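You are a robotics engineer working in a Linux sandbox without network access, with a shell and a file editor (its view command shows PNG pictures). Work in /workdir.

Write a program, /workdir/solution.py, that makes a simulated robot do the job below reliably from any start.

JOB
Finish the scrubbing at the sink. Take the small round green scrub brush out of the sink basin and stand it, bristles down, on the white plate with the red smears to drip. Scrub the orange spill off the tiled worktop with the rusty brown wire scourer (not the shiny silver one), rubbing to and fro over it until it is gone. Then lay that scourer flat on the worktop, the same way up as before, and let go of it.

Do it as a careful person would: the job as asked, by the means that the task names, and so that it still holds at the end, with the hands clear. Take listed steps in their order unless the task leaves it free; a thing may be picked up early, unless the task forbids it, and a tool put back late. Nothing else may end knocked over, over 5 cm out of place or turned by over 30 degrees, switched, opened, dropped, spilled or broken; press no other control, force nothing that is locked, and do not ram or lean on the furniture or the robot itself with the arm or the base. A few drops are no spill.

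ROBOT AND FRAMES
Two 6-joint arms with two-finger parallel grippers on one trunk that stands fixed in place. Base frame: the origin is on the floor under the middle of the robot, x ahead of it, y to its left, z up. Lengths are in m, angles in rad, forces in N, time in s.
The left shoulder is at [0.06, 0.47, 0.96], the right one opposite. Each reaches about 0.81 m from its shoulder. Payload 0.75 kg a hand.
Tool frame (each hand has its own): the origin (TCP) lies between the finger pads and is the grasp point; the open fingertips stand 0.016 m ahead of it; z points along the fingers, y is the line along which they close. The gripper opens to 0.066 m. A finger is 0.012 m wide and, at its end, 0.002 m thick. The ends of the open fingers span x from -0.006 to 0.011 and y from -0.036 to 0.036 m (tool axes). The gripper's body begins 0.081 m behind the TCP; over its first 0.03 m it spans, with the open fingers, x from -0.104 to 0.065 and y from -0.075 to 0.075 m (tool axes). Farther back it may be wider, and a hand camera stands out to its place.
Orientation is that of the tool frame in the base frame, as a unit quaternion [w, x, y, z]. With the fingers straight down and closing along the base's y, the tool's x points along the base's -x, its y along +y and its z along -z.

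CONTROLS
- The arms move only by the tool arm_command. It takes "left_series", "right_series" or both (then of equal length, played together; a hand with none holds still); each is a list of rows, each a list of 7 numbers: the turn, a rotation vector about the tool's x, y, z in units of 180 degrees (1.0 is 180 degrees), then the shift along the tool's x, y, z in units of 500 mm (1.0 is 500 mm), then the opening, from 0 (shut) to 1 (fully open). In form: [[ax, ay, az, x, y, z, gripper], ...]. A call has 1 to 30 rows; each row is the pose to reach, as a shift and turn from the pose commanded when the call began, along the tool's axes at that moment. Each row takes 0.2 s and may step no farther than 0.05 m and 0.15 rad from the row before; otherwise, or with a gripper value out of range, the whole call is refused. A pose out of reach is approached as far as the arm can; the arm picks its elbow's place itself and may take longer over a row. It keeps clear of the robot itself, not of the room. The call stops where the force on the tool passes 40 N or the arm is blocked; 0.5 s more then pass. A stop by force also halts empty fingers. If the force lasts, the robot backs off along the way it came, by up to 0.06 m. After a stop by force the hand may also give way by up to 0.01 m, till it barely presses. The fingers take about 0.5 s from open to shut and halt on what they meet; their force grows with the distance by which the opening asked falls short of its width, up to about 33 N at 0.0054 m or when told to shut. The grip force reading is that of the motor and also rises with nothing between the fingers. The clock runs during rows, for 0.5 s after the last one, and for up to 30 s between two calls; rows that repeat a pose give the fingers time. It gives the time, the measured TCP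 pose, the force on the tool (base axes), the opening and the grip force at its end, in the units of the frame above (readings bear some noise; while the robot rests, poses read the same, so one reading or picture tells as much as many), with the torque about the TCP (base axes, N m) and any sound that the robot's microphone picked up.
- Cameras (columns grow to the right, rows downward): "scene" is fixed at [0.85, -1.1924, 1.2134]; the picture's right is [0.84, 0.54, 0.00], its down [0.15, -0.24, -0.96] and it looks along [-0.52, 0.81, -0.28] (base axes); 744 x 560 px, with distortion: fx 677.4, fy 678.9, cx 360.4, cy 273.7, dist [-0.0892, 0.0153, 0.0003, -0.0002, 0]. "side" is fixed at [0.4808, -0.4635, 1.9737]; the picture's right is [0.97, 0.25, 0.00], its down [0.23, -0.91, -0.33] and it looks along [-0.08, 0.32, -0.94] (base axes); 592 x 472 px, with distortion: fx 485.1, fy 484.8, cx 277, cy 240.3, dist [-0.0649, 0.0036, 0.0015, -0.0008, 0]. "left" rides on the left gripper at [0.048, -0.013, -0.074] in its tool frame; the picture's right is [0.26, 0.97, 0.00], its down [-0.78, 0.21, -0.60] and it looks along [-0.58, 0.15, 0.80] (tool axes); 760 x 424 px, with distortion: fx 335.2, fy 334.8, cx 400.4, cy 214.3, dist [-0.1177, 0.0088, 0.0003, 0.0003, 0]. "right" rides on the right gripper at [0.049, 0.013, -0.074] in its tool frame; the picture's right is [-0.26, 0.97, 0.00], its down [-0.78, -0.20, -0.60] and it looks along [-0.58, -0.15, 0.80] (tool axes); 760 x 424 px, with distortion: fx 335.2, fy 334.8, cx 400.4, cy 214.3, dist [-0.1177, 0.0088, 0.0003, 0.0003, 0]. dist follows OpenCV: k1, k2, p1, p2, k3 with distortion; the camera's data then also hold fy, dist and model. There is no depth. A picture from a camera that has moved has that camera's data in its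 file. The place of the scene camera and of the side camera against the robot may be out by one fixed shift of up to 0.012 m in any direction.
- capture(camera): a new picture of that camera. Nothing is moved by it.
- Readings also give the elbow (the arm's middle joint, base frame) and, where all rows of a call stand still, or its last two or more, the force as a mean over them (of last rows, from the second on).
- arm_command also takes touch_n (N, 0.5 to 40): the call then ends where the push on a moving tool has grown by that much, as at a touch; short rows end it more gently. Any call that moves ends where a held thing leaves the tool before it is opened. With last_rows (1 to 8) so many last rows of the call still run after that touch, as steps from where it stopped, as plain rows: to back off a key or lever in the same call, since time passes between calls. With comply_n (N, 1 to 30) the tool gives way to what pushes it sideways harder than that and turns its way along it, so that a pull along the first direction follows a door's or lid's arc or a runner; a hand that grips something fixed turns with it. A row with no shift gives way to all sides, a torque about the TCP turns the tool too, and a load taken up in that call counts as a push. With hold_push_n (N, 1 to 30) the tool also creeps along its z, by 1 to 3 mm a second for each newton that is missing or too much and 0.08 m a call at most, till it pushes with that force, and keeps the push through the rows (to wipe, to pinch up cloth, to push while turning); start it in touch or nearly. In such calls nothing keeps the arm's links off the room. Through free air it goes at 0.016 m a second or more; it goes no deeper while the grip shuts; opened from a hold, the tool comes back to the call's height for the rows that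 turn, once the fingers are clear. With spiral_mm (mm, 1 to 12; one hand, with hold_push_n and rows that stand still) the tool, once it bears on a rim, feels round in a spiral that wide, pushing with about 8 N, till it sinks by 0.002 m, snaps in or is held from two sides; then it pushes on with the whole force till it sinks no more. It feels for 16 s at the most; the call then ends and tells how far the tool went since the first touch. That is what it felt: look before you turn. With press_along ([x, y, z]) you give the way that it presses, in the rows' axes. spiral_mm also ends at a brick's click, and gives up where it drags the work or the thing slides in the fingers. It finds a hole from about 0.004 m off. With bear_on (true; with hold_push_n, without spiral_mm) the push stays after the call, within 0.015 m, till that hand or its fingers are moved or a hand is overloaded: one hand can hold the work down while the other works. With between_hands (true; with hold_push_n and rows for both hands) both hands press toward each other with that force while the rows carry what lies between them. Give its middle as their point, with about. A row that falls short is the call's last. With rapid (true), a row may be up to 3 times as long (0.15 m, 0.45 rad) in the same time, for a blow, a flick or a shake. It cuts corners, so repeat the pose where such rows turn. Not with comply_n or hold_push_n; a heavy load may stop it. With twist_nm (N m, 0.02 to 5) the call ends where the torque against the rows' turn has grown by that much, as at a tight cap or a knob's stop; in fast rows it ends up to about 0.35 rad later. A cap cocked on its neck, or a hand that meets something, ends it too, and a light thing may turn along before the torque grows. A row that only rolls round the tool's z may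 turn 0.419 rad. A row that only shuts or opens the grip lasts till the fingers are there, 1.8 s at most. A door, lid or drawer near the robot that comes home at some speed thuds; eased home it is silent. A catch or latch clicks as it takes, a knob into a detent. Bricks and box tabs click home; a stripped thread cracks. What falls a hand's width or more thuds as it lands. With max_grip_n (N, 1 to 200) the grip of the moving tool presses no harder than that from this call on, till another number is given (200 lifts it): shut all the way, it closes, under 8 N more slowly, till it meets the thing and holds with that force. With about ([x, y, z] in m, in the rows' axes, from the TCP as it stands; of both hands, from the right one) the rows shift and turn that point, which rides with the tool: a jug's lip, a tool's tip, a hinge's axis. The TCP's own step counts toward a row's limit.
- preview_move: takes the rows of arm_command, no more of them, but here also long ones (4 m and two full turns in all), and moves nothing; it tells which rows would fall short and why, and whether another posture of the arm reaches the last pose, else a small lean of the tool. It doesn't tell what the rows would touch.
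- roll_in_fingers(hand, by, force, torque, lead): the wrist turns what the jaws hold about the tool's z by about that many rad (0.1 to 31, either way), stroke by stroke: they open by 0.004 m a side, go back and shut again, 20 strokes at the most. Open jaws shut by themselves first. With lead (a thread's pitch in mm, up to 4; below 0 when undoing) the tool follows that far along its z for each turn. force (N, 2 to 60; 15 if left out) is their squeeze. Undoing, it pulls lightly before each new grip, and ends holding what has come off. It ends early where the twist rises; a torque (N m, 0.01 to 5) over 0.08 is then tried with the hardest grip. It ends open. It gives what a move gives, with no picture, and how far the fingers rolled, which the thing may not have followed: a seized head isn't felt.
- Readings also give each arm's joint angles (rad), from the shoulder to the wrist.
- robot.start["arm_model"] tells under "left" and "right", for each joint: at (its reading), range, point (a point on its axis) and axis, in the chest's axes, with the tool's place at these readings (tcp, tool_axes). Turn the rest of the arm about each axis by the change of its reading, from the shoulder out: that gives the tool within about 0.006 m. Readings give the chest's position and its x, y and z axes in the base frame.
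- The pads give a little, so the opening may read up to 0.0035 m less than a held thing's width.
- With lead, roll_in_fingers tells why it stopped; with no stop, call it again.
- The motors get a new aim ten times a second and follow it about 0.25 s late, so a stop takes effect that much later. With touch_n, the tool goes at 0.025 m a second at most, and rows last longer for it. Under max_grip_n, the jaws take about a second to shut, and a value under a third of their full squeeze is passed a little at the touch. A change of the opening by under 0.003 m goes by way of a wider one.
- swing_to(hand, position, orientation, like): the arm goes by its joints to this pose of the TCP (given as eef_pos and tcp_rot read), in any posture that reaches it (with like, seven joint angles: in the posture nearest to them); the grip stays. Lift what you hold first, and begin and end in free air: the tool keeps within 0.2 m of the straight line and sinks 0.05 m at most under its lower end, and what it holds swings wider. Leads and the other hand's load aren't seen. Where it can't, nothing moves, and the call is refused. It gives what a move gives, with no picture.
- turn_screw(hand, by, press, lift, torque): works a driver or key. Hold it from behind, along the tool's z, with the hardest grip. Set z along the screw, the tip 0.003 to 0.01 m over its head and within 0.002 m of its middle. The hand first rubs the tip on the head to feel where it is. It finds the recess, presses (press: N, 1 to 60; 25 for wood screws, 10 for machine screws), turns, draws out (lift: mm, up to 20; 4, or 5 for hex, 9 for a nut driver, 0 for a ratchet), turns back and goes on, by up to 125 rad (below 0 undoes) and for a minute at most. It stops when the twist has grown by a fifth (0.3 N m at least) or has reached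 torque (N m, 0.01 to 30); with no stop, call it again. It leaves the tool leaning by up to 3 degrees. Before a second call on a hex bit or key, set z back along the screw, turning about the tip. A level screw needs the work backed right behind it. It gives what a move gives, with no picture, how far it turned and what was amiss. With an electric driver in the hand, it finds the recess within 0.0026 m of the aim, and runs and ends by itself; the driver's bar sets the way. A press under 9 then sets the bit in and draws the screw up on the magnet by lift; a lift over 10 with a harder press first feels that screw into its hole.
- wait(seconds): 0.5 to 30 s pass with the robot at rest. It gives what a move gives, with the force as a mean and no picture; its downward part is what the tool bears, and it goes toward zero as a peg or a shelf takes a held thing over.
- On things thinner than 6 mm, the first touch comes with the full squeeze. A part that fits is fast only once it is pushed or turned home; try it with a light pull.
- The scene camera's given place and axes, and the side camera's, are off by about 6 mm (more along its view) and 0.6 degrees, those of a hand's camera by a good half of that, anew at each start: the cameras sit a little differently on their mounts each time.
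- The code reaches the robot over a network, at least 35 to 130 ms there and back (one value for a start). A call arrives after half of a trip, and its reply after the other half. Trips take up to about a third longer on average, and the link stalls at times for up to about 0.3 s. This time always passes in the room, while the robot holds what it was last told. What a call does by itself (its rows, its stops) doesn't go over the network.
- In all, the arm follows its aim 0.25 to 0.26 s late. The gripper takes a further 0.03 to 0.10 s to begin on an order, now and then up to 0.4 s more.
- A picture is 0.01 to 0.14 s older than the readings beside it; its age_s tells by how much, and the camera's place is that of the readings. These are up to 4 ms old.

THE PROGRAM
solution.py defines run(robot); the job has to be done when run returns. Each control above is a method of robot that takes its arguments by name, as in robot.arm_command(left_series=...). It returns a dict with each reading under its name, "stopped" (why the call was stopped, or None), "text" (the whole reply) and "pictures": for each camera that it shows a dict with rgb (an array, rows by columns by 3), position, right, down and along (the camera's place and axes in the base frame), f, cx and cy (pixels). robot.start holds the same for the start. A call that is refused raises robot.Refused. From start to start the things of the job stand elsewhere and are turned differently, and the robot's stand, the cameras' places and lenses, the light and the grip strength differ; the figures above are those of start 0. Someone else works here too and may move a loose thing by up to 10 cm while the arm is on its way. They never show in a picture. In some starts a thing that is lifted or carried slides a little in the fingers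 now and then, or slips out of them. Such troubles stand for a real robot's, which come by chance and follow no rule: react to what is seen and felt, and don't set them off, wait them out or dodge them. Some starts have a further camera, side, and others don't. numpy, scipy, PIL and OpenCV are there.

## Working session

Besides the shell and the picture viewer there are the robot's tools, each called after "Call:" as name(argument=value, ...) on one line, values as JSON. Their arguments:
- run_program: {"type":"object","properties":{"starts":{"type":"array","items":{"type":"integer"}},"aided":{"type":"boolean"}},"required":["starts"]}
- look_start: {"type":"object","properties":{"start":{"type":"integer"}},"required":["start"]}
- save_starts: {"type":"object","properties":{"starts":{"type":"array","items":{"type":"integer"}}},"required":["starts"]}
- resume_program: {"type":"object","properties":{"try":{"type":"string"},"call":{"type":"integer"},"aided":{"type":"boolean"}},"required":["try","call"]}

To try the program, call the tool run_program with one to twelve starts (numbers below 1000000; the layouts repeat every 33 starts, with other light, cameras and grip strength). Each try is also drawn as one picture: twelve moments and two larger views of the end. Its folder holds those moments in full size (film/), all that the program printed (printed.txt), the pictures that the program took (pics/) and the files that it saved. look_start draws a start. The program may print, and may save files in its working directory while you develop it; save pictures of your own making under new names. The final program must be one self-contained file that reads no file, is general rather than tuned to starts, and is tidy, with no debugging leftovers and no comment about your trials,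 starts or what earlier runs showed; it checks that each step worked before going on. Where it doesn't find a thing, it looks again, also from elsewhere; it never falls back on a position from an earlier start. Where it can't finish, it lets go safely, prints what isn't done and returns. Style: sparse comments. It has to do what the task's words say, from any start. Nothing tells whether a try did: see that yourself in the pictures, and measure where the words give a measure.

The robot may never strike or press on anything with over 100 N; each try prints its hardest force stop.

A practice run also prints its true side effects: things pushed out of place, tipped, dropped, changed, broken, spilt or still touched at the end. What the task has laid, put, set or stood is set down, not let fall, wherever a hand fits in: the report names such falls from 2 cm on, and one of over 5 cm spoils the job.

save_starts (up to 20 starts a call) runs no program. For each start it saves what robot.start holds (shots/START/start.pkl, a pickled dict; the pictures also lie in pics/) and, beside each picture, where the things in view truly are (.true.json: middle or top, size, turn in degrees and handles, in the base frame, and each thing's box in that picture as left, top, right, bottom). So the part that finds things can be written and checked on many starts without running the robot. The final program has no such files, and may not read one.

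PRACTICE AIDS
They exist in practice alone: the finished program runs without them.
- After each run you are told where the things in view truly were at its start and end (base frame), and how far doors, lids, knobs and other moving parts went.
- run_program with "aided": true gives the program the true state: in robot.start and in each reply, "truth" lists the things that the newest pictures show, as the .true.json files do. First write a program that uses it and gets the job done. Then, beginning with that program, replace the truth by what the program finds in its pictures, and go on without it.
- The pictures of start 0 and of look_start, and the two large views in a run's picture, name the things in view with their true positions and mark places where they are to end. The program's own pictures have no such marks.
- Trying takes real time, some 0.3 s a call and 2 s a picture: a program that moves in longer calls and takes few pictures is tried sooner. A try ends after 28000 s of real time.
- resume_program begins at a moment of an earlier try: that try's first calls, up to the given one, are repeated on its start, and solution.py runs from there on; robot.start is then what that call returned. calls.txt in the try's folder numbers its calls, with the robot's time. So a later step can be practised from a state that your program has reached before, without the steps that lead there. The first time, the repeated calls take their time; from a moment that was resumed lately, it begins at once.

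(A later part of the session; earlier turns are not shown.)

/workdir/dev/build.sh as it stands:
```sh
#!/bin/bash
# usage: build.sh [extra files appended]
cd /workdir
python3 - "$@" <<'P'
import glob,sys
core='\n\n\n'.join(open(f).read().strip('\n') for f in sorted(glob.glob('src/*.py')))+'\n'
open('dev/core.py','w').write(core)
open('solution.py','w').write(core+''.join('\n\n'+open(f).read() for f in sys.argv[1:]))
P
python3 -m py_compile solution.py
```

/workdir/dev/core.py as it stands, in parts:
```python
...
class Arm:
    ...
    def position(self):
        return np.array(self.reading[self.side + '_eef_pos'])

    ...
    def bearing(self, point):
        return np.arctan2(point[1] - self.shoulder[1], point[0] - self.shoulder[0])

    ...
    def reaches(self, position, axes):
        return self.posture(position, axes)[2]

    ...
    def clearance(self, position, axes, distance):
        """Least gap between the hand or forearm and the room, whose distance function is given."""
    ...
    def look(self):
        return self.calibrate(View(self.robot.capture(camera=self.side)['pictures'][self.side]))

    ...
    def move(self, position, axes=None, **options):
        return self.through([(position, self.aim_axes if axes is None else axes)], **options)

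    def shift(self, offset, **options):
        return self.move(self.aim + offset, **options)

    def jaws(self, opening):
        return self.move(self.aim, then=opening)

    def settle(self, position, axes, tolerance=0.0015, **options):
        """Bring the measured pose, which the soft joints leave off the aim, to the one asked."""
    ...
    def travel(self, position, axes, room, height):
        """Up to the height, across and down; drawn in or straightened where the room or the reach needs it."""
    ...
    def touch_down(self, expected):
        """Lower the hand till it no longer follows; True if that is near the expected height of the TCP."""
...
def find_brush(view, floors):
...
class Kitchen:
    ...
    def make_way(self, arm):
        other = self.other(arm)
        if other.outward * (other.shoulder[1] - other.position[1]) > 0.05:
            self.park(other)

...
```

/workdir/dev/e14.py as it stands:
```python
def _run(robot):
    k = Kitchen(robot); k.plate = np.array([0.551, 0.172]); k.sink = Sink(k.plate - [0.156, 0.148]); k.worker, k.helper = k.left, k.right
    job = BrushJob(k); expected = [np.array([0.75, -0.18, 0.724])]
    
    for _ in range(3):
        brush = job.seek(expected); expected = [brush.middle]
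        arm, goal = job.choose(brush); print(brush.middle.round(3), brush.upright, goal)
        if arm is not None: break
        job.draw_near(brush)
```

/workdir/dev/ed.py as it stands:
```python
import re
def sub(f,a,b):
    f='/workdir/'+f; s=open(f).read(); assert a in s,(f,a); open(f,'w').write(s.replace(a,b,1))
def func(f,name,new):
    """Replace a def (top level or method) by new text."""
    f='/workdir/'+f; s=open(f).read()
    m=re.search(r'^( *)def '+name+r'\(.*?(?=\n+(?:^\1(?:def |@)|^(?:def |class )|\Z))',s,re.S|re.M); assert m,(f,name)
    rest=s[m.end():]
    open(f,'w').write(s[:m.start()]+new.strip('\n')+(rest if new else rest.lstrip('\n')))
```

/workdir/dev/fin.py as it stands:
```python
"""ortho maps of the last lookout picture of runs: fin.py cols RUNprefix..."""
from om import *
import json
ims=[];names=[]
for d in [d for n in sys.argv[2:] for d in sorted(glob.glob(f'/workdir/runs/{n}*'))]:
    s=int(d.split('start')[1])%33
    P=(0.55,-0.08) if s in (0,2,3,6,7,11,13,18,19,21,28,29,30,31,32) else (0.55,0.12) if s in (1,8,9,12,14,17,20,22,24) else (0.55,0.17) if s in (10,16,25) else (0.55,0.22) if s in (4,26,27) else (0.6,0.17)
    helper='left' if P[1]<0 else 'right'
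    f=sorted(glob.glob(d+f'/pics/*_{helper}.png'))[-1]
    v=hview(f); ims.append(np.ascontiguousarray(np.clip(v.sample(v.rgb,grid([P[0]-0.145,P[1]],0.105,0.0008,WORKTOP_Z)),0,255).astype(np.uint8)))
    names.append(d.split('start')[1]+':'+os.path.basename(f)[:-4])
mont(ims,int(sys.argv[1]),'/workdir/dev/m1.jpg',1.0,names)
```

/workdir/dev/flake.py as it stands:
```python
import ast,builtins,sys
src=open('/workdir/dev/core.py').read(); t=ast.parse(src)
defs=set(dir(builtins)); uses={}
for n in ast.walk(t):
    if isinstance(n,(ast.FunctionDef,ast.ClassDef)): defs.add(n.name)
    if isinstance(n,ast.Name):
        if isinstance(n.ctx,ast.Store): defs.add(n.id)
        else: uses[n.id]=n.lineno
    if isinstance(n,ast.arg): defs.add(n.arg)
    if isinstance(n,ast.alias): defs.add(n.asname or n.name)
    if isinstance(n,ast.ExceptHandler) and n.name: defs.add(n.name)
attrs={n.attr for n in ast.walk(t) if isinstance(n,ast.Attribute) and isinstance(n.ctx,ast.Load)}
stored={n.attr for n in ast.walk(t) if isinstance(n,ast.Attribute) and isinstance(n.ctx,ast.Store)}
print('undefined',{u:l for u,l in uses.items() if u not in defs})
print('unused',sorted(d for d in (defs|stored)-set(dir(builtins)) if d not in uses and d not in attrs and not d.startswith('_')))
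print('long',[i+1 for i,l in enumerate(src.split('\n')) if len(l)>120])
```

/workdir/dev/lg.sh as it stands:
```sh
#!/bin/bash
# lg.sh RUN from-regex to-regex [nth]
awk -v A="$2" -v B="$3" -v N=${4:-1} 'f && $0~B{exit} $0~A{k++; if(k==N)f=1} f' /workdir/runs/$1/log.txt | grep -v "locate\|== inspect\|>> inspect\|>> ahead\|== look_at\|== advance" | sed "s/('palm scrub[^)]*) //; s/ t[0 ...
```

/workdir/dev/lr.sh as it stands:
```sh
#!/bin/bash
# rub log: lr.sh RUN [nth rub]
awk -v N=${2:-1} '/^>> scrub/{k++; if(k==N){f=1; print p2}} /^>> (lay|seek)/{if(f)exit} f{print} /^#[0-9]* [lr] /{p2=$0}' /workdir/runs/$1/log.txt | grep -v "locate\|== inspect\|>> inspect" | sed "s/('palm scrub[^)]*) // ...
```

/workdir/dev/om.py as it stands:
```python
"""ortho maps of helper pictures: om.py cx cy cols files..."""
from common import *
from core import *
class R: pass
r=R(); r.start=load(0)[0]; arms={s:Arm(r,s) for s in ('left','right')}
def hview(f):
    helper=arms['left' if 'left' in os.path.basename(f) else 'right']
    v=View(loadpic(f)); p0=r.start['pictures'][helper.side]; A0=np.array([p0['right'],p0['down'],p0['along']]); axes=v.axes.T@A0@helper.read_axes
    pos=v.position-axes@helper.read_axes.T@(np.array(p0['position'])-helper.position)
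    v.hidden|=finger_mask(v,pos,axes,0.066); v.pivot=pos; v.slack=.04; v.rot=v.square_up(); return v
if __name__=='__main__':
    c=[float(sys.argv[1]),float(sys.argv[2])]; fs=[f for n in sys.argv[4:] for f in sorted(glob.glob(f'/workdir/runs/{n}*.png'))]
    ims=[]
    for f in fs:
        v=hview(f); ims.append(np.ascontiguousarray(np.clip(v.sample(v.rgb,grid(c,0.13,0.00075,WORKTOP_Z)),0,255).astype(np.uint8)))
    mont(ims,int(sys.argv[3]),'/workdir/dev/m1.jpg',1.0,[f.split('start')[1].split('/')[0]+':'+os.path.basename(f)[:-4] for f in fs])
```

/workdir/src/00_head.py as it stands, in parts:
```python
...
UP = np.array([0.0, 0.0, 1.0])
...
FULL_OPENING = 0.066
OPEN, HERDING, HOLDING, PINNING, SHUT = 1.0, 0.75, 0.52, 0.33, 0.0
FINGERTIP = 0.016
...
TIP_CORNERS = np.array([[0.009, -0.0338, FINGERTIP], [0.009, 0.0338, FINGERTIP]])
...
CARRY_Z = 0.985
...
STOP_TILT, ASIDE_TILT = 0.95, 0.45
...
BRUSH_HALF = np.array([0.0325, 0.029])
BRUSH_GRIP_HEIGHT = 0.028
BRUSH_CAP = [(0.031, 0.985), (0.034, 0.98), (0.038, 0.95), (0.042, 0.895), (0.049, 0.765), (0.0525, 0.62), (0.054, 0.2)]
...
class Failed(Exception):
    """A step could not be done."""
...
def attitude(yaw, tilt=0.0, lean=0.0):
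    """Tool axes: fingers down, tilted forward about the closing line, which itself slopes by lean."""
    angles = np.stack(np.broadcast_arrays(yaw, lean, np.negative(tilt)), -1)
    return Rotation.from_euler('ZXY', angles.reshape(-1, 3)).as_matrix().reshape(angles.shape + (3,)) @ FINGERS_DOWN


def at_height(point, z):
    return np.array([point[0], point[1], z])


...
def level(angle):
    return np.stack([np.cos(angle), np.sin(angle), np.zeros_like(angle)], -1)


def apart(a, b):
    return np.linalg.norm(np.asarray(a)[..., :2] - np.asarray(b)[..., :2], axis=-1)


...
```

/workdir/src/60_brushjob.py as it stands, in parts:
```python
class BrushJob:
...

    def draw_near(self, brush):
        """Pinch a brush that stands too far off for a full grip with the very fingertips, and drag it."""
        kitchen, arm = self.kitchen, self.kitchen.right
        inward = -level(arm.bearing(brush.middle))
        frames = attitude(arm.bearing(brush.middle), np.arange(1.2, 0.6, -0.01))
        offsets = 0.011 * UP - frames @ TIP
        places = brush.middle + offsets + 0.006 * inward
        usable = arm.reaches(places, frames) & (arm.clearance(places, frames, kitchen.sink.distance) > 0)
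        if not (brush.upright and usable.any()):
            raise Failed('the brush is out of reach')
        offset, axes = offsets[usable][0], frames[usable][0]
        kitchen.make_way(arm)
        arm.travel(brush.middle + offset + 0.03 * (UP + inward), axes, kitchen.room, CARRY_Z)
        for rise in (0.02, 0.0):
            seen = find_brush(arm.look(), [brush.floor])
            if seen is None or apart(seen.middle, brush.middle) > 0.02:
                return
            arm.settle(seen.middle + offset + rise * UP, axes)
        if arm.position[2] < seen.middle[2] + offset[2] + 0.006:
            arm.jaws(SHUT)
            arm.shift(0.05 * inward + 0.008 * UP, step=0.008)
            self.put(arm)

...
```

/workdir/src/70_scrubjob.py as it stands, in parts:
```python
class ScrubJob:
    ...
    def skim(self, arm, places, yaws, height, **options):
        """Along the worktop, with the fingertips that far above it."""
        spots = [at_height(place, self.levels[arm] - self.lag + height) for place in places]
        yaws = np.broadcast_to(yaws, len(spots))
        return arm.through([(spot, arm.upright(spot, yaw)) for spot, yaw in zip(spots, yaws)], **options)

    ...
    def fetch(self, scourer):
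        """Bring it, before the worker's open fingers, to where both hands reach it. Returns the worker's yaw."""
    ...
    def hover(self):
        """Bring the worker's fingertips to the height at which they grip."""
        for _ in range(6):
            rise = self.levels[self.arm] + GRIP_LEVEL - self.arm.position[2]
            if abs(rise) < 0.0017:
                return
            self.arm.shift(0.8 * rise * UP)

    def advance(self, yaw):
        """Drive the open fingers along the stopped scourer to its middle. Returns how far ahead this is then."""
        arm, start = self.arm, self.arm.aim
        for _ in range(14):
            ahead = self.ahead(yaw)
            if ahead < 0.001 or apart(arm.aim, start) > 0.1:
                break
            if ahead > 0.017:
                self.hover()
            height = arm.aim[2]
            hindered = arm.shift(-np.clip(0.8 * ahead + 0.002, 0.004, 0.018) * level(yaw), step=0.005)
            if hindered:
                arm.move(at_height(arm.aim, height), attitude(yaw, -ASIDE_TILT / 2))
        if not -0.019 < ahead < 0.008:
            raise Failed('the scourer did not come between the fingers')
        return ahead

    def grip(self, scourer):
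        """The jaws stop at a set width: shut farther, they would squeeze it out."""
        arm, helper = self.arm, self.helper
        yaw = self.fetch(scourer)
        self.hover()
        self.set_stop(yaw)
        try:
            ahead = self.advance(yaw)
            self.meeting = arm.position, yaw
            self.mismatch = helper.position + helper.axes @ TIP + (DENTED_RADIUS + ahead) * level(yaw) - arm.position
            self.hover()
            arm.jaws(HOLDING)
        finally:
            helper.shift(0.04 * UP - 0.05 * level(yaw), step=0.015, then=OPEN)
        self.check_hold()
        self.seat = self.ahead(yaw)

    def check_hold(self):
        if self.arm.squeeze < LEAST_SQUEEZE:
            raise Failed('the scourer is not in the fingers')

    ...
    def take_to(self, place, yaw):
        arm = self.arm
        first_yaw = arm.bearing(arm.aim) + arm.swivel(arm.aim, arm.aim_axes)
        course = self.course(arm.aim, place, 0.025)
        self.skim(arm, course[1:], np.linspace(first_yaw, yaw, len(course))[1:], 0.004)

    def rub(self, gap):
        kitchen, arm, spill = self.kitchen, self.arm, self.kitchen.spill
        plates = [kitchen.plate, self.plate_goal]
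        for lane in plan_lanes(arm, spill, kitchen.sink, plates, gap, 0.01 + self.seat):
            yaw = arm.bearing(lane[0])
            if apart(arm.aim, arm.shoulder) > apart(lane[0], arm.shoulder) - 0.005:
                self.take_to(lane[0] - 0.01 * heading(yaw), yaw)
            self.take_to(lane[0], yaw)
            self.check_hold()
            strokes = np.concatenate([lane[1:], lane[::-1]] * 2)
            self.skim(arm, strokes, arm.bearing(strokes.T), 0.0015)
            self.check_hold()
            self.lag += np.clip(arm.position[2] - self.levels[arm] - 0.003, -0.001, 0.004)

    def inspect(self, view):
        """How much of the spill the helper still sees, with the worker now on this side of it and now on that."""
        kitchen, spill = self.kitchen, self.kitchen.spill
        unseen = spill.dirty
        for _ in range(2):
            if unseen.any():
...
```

View /workdir/dev/m1.jpg

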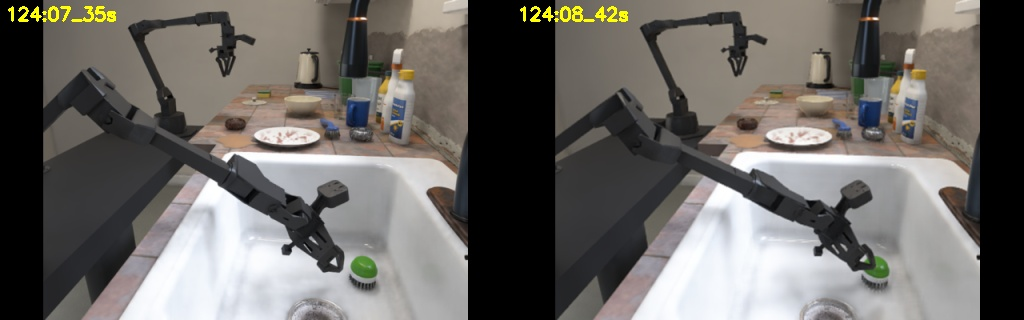

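```bash
cd /workdir; cat > dev/p.py <<'E'
from ed import *
sub('src/00_head.py', "BRUSH_GRIP_HEIGHT = 0.028", "BRUSH_HEIGHT, BRUSH_GRIP_HEIGHT = 0.054, 0.028")
func('src/60_brushjob.py', 'draw_near', '''
    def draw_near(self, brush):
        """Drag a brush that stands too far off for a grip, with the fingertips on its top."""
        kitchen, arm = self.kitchen, self.kitchen.right
        inward = -level(arm.bearing(brush.middle))
        frames = attitude(arm.bearing(brush.middle), np.arange(1.2, 0.6, -0.01))
        offsets = (BRUSH_HEIGHT - BRUSH_GRIP_HEIGHT) * UP - frames @ TIP_CORNERS.mean(0)
        places = brush.middle + offsets + 0.004 * inward
        usable = arm.reaches(places, frames) & (arm.clearance(places, frames, kitchen.sink.distance) > 0)
        if not (brush.upright and usable.any()):
            raise Failed('the brush is out of reach')
        offset, axes = offsets[usable][0], frames[usable][0]
        kitchen.make_way(arm)
        arm.travel(brush.middle + offset + 0.025 * (UP + inward), axes, kitchen.room, CARRY_Z)
        seen = find_brush(arm.look(), [brush.floor])
        if seen is not None and apart(seen.middle, brush.middle) < 0.02:
            arm.jaws(DRAGGING)
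            arm.settle(seen.middle + offset + 0.015 * UP, axes, 0.004)
            arm.touch_down(seen.middle[2] + offset[2])
            arm.shift(0.05 * inward + 0.008 * UP, step=0.006)
            arm.shift(0.04 * UP, then=OPEN)
''')
sub('src/00_head.py', "PINNING, SHUT = 1.0, 0.75, 0.52, 0.33, 0.0", "PINNING, DRAGGING, SHUT = 1.0, 0.75, 0.52, 0.33, 0.15, 0.0")
E
cd dev && python3 p.py && cd ..; dev/build.sh dev/dbg.py dev/e14.py; python3 dev/flake.py
```

```text
undefined {}
unused []
long []
```

Call:
resume_program(try="044_start124", call=19, aided=true)

```text
start 124: the program ran to its end; ended at 55 s after 18 calls; force stops 0; side effects: none; picture: runs/050_start124/film.png
truly, at the start (base frame, m): palm scrub brush middle [0.675, -0.209, 0.723], turned 115.0 degrees; side plate middle [0.55, 0.17, 0.913], turned -90.0 degrees; worn rusty scourer middle [0.367, 0.304, 0.92], turned 150.0 degrees; dish brush middle [0.685, 0.325, 0.923], turned -86.0 degrees; top drawer middle [0.552, 0.37, 0.767], slid to 0.0 (shut 0.0, open 0.64); cereal bowl middle [0.6, 0.55, 0.937], turned -90.0 degrees; steel scourer middle [0.78, 0.22, 0.92], turned -90.0 degrees
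truly, at the end (base frame, m): palm scrub brush middle [0.697, -0.209, 0.723], turned 107.0 degrees; side plate middle [0.55, 0.17, 0.913], turned -90.0 degrees; worn rusty scourer middle [0.367, 0.304, 0.92], turned 150.0 degrees; mesh sink strainer middle [0.633, -0.319, 0.683], turned -90.0 degrees; cereal bowl middle [0.6, 0.55, 0.937], turned -90.0 degrees; tap spout middle [0.76, -0.3, 1.256], turned to 0.0 degrees (shut 0.0, open 55.0); temperature knob middle [0.869, -0.364, 1.018], turned to -0.0 degrees (shut 0.0, open 80.0); rubber sink stopper middle [0.37, 0.8, 0.917], turned -90.0 degrees; top drawer middle [0.552, 0.37, 0.767], slid to 0.0 (shut 0.0, open 0.64); soap pump middle [0.866, -0.505, 0.961], slid to -0.0 (shut 0.0, open 0.013)
truly, parts that move: top drawer slides from 0 (shut) to 640 (open) mm: 0 at the start, 0 to 0 on the way, 0 at the end; temperature knob turns from 0 (shut) to 80 (open) degrees: -0 at the start, -0 to -0 on the way, -0 at the end; soap pump slides from 0 (shut) to 13 (open) mm: -0 at the start, -0 to -0 on the way, -0 at the end; tap spout turns from 0 (shut) to 55 (open) degrees: 0 at the start, 0 to 0 on the way, 0 at the end
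[ 0.734 -0.196  0.722] True None
[ 0.692 -0.205  0.721] True [ 0.429 -0.014  0.915]
real 40 s; failures: []
```

Call:
resume_program(try="044_start124", call=32, aided=true)

```text
start 124: the program ran to its end; ended at 86 s after 31 calls; force stops 0; side effects: none; picture: runs/051_start124/film.png
truly, at the start (base frame, m): palm scrub brush middle [0.675, -0.209, 0.723], turned 115.0 degrees; side plate middle [0.55, 0.17, 0.913], turned -90.0 degrees; worn rusty scourer middle [0.367, 0.304, 0.92], turned 150.0 degrees; dish brush middle [0.685, 0.325, 0.923], turned -86.0 degrees; top drawer middle [0.552, 0.37, 0.767], slid to 0.0 (shut 0.0, open 0.64); cereal bowl middle [0.6, 0.55, 0.937], turned -90.0 degrees; steel scourer middle [0.78, 0.22, 0.92], turned -90.0 degrees
truly, at the end (base frame, m): palm scrub brush middle [0.709, -0.208, 0.723], turned 126.0 degrees; side plate middle [0.55, 0.17, 0.913], turned -90.0 degrees; worn rusty scourer middle [0.367, 0.304, 0.92], turned 150.0 degrees; mesh sink strainer middle [0.633, -0.319, 0.683], turned -90.0 degrees; cereal bowl middle [0.6, 0.55, 0.937], turned -90.0 degrees; tap spout middle [0.76, -0.3, 1.256], turned to 0.0 degrees (shut 0.0, open 55.0); temperature knob middle [0.869, -0.364, 1.018], turned to -0.0 degrees (shut 0.0, open 80.0); rubber sink stopper middle [0.37, 0.8, 0.917], turned -90.0 degrees; top drawer middle [0.552, 0.37, 0.767], slid to 0.0 (shut 0.0, open 0.64); soap pump middle [0.866, -0.505, 0.961], slid to -0.0 (shut 0.0, open 0.013)
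truly, parts that move: top drawer slides from 0 (shut) to 640 (open) mm: 0 at the start, 0 to 0 on the way, 0 at the end; temperature knob turns from 0 (shut) to 80 (open) degrees: -0 at the start, -0 to -0 on the way, -0 at the end; tap spout turns from 0 (shut) to 55 (open) degrees: 0 at the start, 0 to 0 on the way, 0 at the end; soap pump slides from 0 (shut) to 13 (open) mm: -0 at the start, -0 to -0 on the way, -0 at the end
[ 0.754 -0.188  0.725] True None
[ 0.75  -0.187  0.725] True None
[ 0.706 -0.21   0.723] True [ 0.429 -0.014  0.915]
real 65 s; failures: []
```

```bash
cd /workdir; sed -i 's/offsets + 0.004 \* inward/offsets + 0.008 * inward/' src/60_brushjob.py; grep -l "the brush is out of reach\|brush was not found\|brush would not" runs/*/log.txt; echo; grep -l "lost what it held\|brush is not in the fingers" runs/*/log.txt | tr '\n' ' '; ls -d runs/0[234]*_start* | wc -l
```

```text
runs/029_start15/log.txt
runs/030_start15/log.txt
runs/030_start32/log.txt
runs/030_start8/log.txt
runs/031_start15/log.txt
runs/031_start32/log.txt
runs/031_start8/log.txt
runs/044_start124/log.txt
runs/049_start124/log.txt

runs/032_start110/log.txt runs/037_start114/log.txt runs/044_start124/log.txt runs/044_start130/log.txt 92
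```

```bash
cd /workdir; for r in 030_start8 031_start15 031_start32 031_start8 031_start3 037_start114 044_start130 032_start110; do echo "== $r: $(tail -2 runs/$r/printed.txt | head -1 | cut -c1-100)"; grep -o "'palm scrub', [^)]*" runs/$r/log.txt | cut -c14- | uniq | tr '\n' ';' | sed 's/0\././g; s/, / /g' | cut -c1-420; echo; done; diff <(tail -30 runs/031_start8/solution.py) <(tail -30 runs/044_start130/solution.py) | grep "^<" | tail -22 | cut -c1-170
```

```text
== 030_start8: 
 [.63 -.262 .723] -42.0 0; [.561 -.357 .723] -109.0 117; [.561 -.358 .723] -11.0 116; [.558 -.366 .723] -11.0 116;

== 031_start15: 
 [.598 -.141 .723] 63.0 0; [.681 -.321 .706] -153.0 125;

== 031_start32: 
 [.649 -.415 .723] 32.0 0; [.498 -.6 .723] 21.0 0; [.543 -.076 .97] 169.0 1; [.543 -.076 .936] 17.0 0; [.547 -.123 .938] 93.0 92;

== 031_start8: 
 [.63 -.262 .723] -42.0 0; [.564 -.221 .726] 8.0 92; [.598 -.216 .725] 8.0 92; [.661 -.274 .723] 133.0 0; [.707 -.246 .723] 133.0 0; [.747 -.223 .723] 133.0 0;

== 031_start3: 
 [.558 -.39 .723] -127.0 0;

== 037_start114: Trying again: the left hand lost what it held.
 [.598 -.141 .723] 63.0 0; [.469 -.014 .942] 42.0 0; [.475 .138 .933] -1.0 92; [.593 .17 .969] 114.0 28; [.582 .177 .936] 135.0 0; [.61 .172 .936] 128.0 0; [.615 .172 .936] 126.0 0; [.616 .173 .936] 125.0 0;

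== 044_start130: Trying again: the right hand lost what it held.
 [.671 -.392 .723] -51.0 0; [.667 -.401 .723] -17.0 0; [.551 -.075 .961] 4.0 1; [.547 -.074 .936] 4.0 0; [.571 -.065 .936] 44.0 0; [.572 -.064 .936] 42.0 0;

== 032_start110: Not done: scrubbing the spill away and laying the scourer flat (some of the spill is left).
 [.643 -.409 .723] 136.0 0; [.651 -.405 .723] 141.0 0; [.686 -.364 .723] 141.0 0; [.691 -.359 .723] 14.0 0; [.551 -.074 .963] 167.0 1; [.554 -.074 .936] 166.0 0; [.579 -.064 .936] 167.0 0; [.582 -.058 .936] 17.0 0; [.582 -.056 .936] 17.0 0; [.587 -.048 .936] 175.0 0; [.591 -.043 .936] 177.0 0; [.592 -.042 .936] 177.0 0;

<         if callable(_f) and not _n.startswith('_') and _n not in ('room', 'other', 'fixed_views', 'nearer', 'distance', 'hints', 'check_hold', 'make_way', 'watch', 'ski
< 
< 
< def _run(robot):
<     k=Kitchen(robot); k.survey(); job=BrushJob(k)
<     rng=np.random.default_rng(int(abs(k.left.position[0])*1e6))
<     for trial in range(3):
<         brush=job.seek([] if trial==0 else [at_height(k.plate,WELL_Z+.03)])
<         if trial==0: arm,goal=k.right,at_height(k.sink.corner+BASIN_MIDDLE+[0.03,rng.uniform(-.05,.15)],BASIN_Z)
<         else: arm,goal=k.worker,at_height(k.plate,WELL_Z)
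<         job.pick(arm,brush,goal)
<         if trial==2: goal=goal+[-0.11,0.1,0]
<         t0=np.arccos(-arm.axes[2,2])
<         ax=attitude(arm.bearing(goal)+rng.uniform(-.9,.9)*(1 if trial==0 else .4),t0-1.1 if trial==0 else t0+1.4)
<         try: arm.travel(goal+[-0.06*(trial==0),0,0.1 if trial else 0.075],ax,k.room,CARRY_Z if trial else BASIN_Z+0.1)
<         except Failed as e: _log('setup',e)
<         arm.jaws(OPEN); arm.shift(0.05*UP)
<         _log('>> TRIAL',trial)
<         job.do()
```

```bash
cd /workdir; dev/build.sh dev/dbg.py; python3 dev/flake.py; dev/lr.sh 044_start120 | head -24; cd dev; python3 fin.py 4 044_start120 044_start125 044_start128 044_start130
```

```text
undefined {}
unused []
long []
#182 l n5 [.2763 .0841 .9674] y-46 t55 lag [1.3 -1.6 7.7] Fz -4.6 w .0658 .1 {'then': 1.0} 
>> scrub
#184 l n12 [.3617 .149 1.106] y-80 t12 lag [-2.7 2.9 4.2] Fz -10.6 w .0658 .2  
#185 pic left ('worn rusty' [.319 .026 .936])
>> rub .034
#186 r n20 [.3004 -.076 .9186] y58 t0 lag [-6.5 7.0 -.2] Fz -2.5 w .0359 11.9  
#187 r n1 [.3046 -.0717 .9193] y58 t0 lag [-7.7 2.9 .5] Fz -2.7 w .0359 11.9  
#188 r n12 [.3077 -.0715 .9188] y58 t0 lag [-4.6 3.1 2.5] Fz 6.8 w .0359 10.9  
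#189 r n3 [.3575 -.1142 .9189] y50 t-0 lag [-8.0 5.7 -.9] Fz .7 w .0367 11.6  
#190 r n1 [.3605 -.1122 .9195] y50 t-0 lag [-7.6 4.2 -.3] Fz -1.6 w .037 11.6  
#191 r n16 [.3659 -.1133 .9188] y49 t0 lag [-2.2 3.1 1.5] Fz 4.0 w .0356 13.2  
#192 r n4 [.309 -.0503 .9205] y59 t0 lag [-6.2 1.4 -.3] Fz -2.0 w .0361 11.9  
#194 r n32 [.3104 -.0483 .9189] y59 t0 lag [-4.8 3.4 .6] Fz 5.8 w .0359 11.5  
#195 r n1 [.3139 -.0287 .9211] y60 t0 lag [-6.9 1.9 -.7] Fz -2.9 w .0359 11.7  
#197 r n32 [.3151 -.0267 .919] y60 t0 lag [-5.7 3.9 -.3] Fz .6 w .0361 12.0  
#198 r n1 [.3239 -.0102 .9219] y60 t0 lag [-9.5 3.4 -.9] Fz -4.9 w .0361 11.6  
#199 r n32 [.3432 -.0193 .9192] y58 t-0 lag [9.8 -5.7 -1.1] Fz -4.5 w .0374 11.3  stopped in row 20 (right hand): the he
#200 r n1 [.3445 .0044 .9293] y59 t0 lag [.3 .0 5.5] Fz 1.7 w .035 12.3  
#201 r n24 [.4193 -.0495 .9284] y49 t0 lag [75.1 -53.9 7.1] Fz -5.3 w .0376 10.5  stopped in row 6 (right hand): the hel
#202 r n4 [.3568 .0213 .9253] y59 t3 lag [-2.1 1.3 5.5] Fz -5.7 w .0365 11.2  
#203 r n20 [.3588 .0214 .9209] y59 t3 lag [-.1 1.4 3.6] Fz -2.1 w .0359 11.0  
#204 r n1 [.3776 .0314 .9229] y58 t9 lag [-6.4 2.4 2.2] Fz 2.5 w .0359 11.2  
#205 r n16 [.3829 .0307 .9201] y57 t9 lag [-1.1 1.7 1.9] Fz 1.4 w .0359 11.3  
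#206 r n7 [.3212 -.1059 .9254] y54 t1 lag [-3.0 4.2 3.7] Fz .0 w .0359 11.9  
```

View /workdir/dev/m1.jpg

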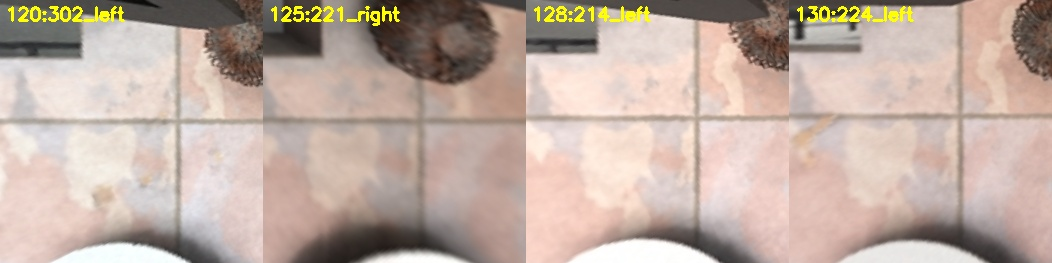

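```bash
cd /workdir; dev/lg.sh 044_start120 "^>> advance" "^>> scrub" 2 | cut -c1-130 | tail -14; dev/lg.sh 044_start130 "^>> advance" "^>> scrub" 1 | cut -c1-130 | tail -12; dev/lr.sh 044_start130 | cut -c1-100 | sed -n 4,32p
```

```text
>> advance -.7986 | right S[.346 -.002 .92]) f[.3471 -.0026] A.03046
#164 r n4 [.3618 -.0114 .923] y-45 t-0 lag [-5.3 3.8 -.5] Fz -4.9 | right S[.341 .002 .92]) f[.3441 .0006] A.01797
#166 r n4 [.3514 -.0006 .9224] y-45 t-0 lag [-4.3 2.9 -1.1] Fz -4.5 | right S[.332 .011 .92]) f[.3352 .0092] A.01534
#168 r n3 [.3455 .0073 .9227] y-46 t-0 lag [-.2 .5 -.8] Fz -4.9 | right S[.329 .016 .921]) f[.3338 .0129] A.00918
#170 r n2 [.3408 .0124 .9226] y-46 t0 lag [1.6 -1.0 -.9] Fz -4.4 | right S[.33 .017 .92]) f[.3357 .0146] A.002118
#172 r n1 [.3408 .0126 .9227] y-46 t0 lag [4.4 -3.7 -.8] Fz -4.6 out of reach
#173 r n3 [.3381 .0145 .9162] y-46 t-12 lag [-2.7 1.9 -7.3] Fz 2.6 | right S[.331 .018 .921]) f[.3332 .0173] A.002553
#175 r n1 [.3375 .0158 .9165] y-46 t-13 lag [-.5 .3 -7.0] Fz 1.3 | right S[.331 .019 .921]) f[.3329 .0177] A.001613
#177 r n1 [.3359 .0173 .9167] y-46 t-13 lag [.7 -1.1 -6.8] Fz -4.5 | right S[.33 .02 .921]) f[.3323 .0183] A.0002929
#179 r n1 [.3357 .017 .921] y-46 t-13 lag [.5 -1.4 -8.6] Fz -7.9 
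#180 r n1 [.3353 .0172 .9233] y-46 t-13 lag [.1 -1.2 -8.9] Fz -8.0 
#181 r n1 [.3357 .0177 .9259] y-46 t-13 lag [.5 -.7 -6.3] Fz -6.3 w .0363 13.0 {'then': .52} 
#182 l n5 [.2763 .0841 .9674] y-46 t55 lag [1.3 -1.6 7.7] Fz -4.6 w .0658 .1 {'then': 1.0} | right S[.32 .025 .935]) f[.3246 .016]
#122 r n1 [.352 .0226 .9253] y-40 t0 lag [2.6 .2 10.3] Fz 7.2 
#123 r n4 [.3425 .0307 .9217] y-41 t1 lag [6.4 -2.9 6.7] Fz -3.4 | right S[.331 .033 .92]) f[.3288 .0377] A.01195
#125 r n3 [.3371 .0361 .9214] y-41 t1 lag [9.8 -5.0 6.4] Fz -5.3 | right S[.329 .035 .92]) f[.3279 .0395] A.006273
#127 r n2 [.3354 .0388 .9213] y-41 t1 lag [13.5 -6.8 6.3] Fz -6.0 | right S[.329 .036 .92]) f[.3274 .0404] A.004147
#129 r n2 [.3351 .0391 .9214] y-41 t1 lag [17.2 -10.0 6.4] Fz -4.3 out of reach
#130 r n3 [.3344 .0397 .918] y-40 t-12 lag [-.7 .6 3.0] Fz 8.5 | right S[.33 .037 .92]) f[.3273 .0417] A.003816
#132 r n2 [.3345 .0399 .9181] y-40 t-13 lag [3.3 -2.5 3.1] Fz 8.4 | right S[.33 .038 .92]) f[.3272 .0424] A.004291
#134 r n2 [.3288 .0447 .9187] y-41 t-13 lag [1.7 -1.2 3.7] Fz .3 | right S[.328 .039 .92]) f[.3262 .0433] A-.001796
#136 r n1 [.329 .0451 .9225] y-41 t-13 lag [1.9 -.8 2.8] Fz -7.0 
#137 r n1 [.3287 .045 .9233] y-41 t-13 lag [1.6 -.9 1.9] Fz -6.8 
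#138 r n1 [.3287 .0454 .9245] y-41 t-13 lag [1.6 -.5 3.1] Fz .6 w .0369 12.2 {'then': .52} 
#139 l n5 [.2712 .1029 .9692] y-40 t55 lag [2.8 1.2 8.2] Fz -4.0 {'then': 1.0} | right S[.313 .048 .931]) f[.3114 .0486] A.01239
#142 pic left ('worn rusty' [.313 .048 .931])
>> rub .034
#143 r n20 [.2971 -.0649 .9196] y59 t1 lag [-10.4 9.2 .5] Fz 2.6 w .0367 11.7  
#144 r n1 [.3011 -.0616 .9194] y59 t0 lag [-11.7 4.0 .3] Fz .3 w .0367 11.1  
#145 r n28 [.3112 -.063 .9196] y58 t1 lag [-1.6 2.6 3.0] Fz 10.3 w .0359 9.2  
#146 r n1 [.3031 -.0413 .9194] y60 t-0 lag [-9.5 2.0 -.7] Fz .0 w .0367 11.9  
#148 r n32 [.3192 -.0444 .9198] y59 t1 lag [6.6 -1.1 2.2] Fz 11.5 w .0355 7.4  
#149 r n1 [.3085 -.0218 .9207] y60 t-0 lag [-8.4 2.1 -.4] Fz .0 w .0365 10.8  
#151 r n32 [.3105 -.0189 .9192] y61 t0 lag [-6.4 5.0 .6] Fz 8.1 w .0367 10.9  
#152 r n1 [.3148 -.0038 .921] y61 t0 lag [-9.7 2.6 -1.1] Fz -.6 w .0365 10.8  
#154 r n32 [.3208 -.0034 .9192] y60 t-0 lag [-3.7 3.0 -.4] Fz 1.6 w .0367 11.8  
#155 r n1 [.3263 .013 .9233] y61 t0 lag [-9.5 4.1 .2] Fz -.6 w .0365 11.5  
#156 r n28 [.329 .0149 .9193] y60 t0 lag [-6.8 6.0 -1.3] Fz 2.4 w .0365 10.9  
#157 r n1 [.3346 .0295 .9233] y61 t-0 lag [-12.7 5.3 -.8] Fz .7 w .0365 10.5  
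#158 r n24 [.3385 .0294 .9193] y60 t-0 lag [-8.8 5.2 -2.3] Fz .4 w .0365 10.8  
#159 r n1 [.3473 .0435 .9242] y60 t5 lag [-13.6 5.3 -.9] Fz .4 w .0365 11.3  
#160 r n20 [.37 .0345 .9211] y58 t5 lag [9.1 -3.7 -1.5] Fz 9.1 w .0355 7.7  
#161 r n1 [.3714 .052 .9246] y59 t10 lag [-13.7 6.5 -1.5] Fz .1 w .0365 10.4  
#162 r n16 [.3788 .0502 .9223] y58 t10 lag [-6.3 4.7 -1.3] Fz .3 w .0365 10.2  
#163 r n7 [.3274 -.0943 .9242] y54 t-0 lag [-8.9 9.2 -1.7] Fz 1.6 w .0365 10.6  
#164 r n1 [.3297 -.0927 .9257] y54 t0 lag [-10.6 4.8 -.2] Fz -.1 w .0365 10.4  
#165 r n12 [.3331 -.0909 .9231] y54 t0 lag [-7.2 6.6 -.3] Fz .6 w .0363 10.4  
#166 r n6 [.4586 -.1185 .921] y41 t-0 lag [-11.2 8.4 -3.9] Fz .3 w .0363 10.2  
#167 r n24 [.4493 -.0045 .9219] y50 t10 lag [-29.0 117.0 -.5] Fz -.7 w .0363 10.6  stopped in row 7 
   == plan_aside [.4599 -.1506 .9205]
#168 r n6 [.4587 -.1504 .93] y38 t-0 lag [-1.2 .2 4.9] Fz 1.2 w .0365 10.4  
#169 l n1 [.3288 .1336 1.1044] y-72 t12 lag [.7 4.9 2.6] Fz -.4 w .0659 .1  
#170 pic left ('worn rusty' [.447 -.166 .928])
   == residue 284 hidden 284 [.0324 -.0533]
```

```bash
cd /workdir; cat > dev/p.py <<'E'
from ed import *
sub('src/70_scrubjob.py', """            height = arm.aim[2]
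            hindered = arm.shift(-np.clip(0.8 * ahead + 0.002, 0.004, 0.018) * level(yaw), step=0.005)
            if hindered:
                arm.move(at_height(arm.aim, height), attitude(yaw, -ASIDE_TILT / 2))
""", """            arm.shift(-np.clip(0.8 * ahead + 0.002, 0.004, 0.018) * level(yaw), step=0.005)
""")
sub('src/70_scrubjob.py', """        yaw = self.fetch(scourer)
        self.hover()
""", """        yaw = self.fetch(scourer)
        arm.move(arm.aim, attitude(yaw, -ASIDE_TILT / 2))
        self.hover()
""")
sub('src/70_scrubjob.py', """            self.hover()
            arm.jaws(HOLDING)
        finally:
            helper.shift(0.04 * UP - 0.05 * level(yaw), step=0.015, then=OPEN)
""", """            arm.jaws(HOLDING)
        finally:
            helper.shift(-0.025 * level(yaw), step=0.01)
            helper.shift(0.04 * UP - 0.03 * level(yaw), step=0.015, then=OPEN)
        arm.move(arm.aim, attitude(yaw))
""")
sub('src/70_scrubjob.py', """            self.take_to(lane[0], yaw)
            self.check_hold()
            strokes = np.concatenate([lane[1:], lane[::-1]] * 2)
            self.skim(arm, strokes, arm.bearing(strokes.T), 0.0015)
            self.check_hold()
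            self.lag += np.clip(arm.position[2] - self.levels[arm] - 0.003, -0.001, 0.004)
""", """            strokes = np.concatenate([lane[1:], lane[::-1]] * 2)
            for height in (0.0015, 0.003):
                self.take_to(lane[0], yaw)
                self.check_hold()
                cut_short = self.skim(arm, strokes, arm.bearing(strokes.T), height)
                self.check_hold()
                if not cut_short:
                    self.lag += np.clip(arm.position[2] - self.levels[arm] - 0.003, -0.001, 0.004)
                    break
""")
E
cd dev && python3 p.py && cd ..; dev/build.sh dev/dbg.py; python3 dev/flake.py
```

```text
undefined {}
unused []
long []
```

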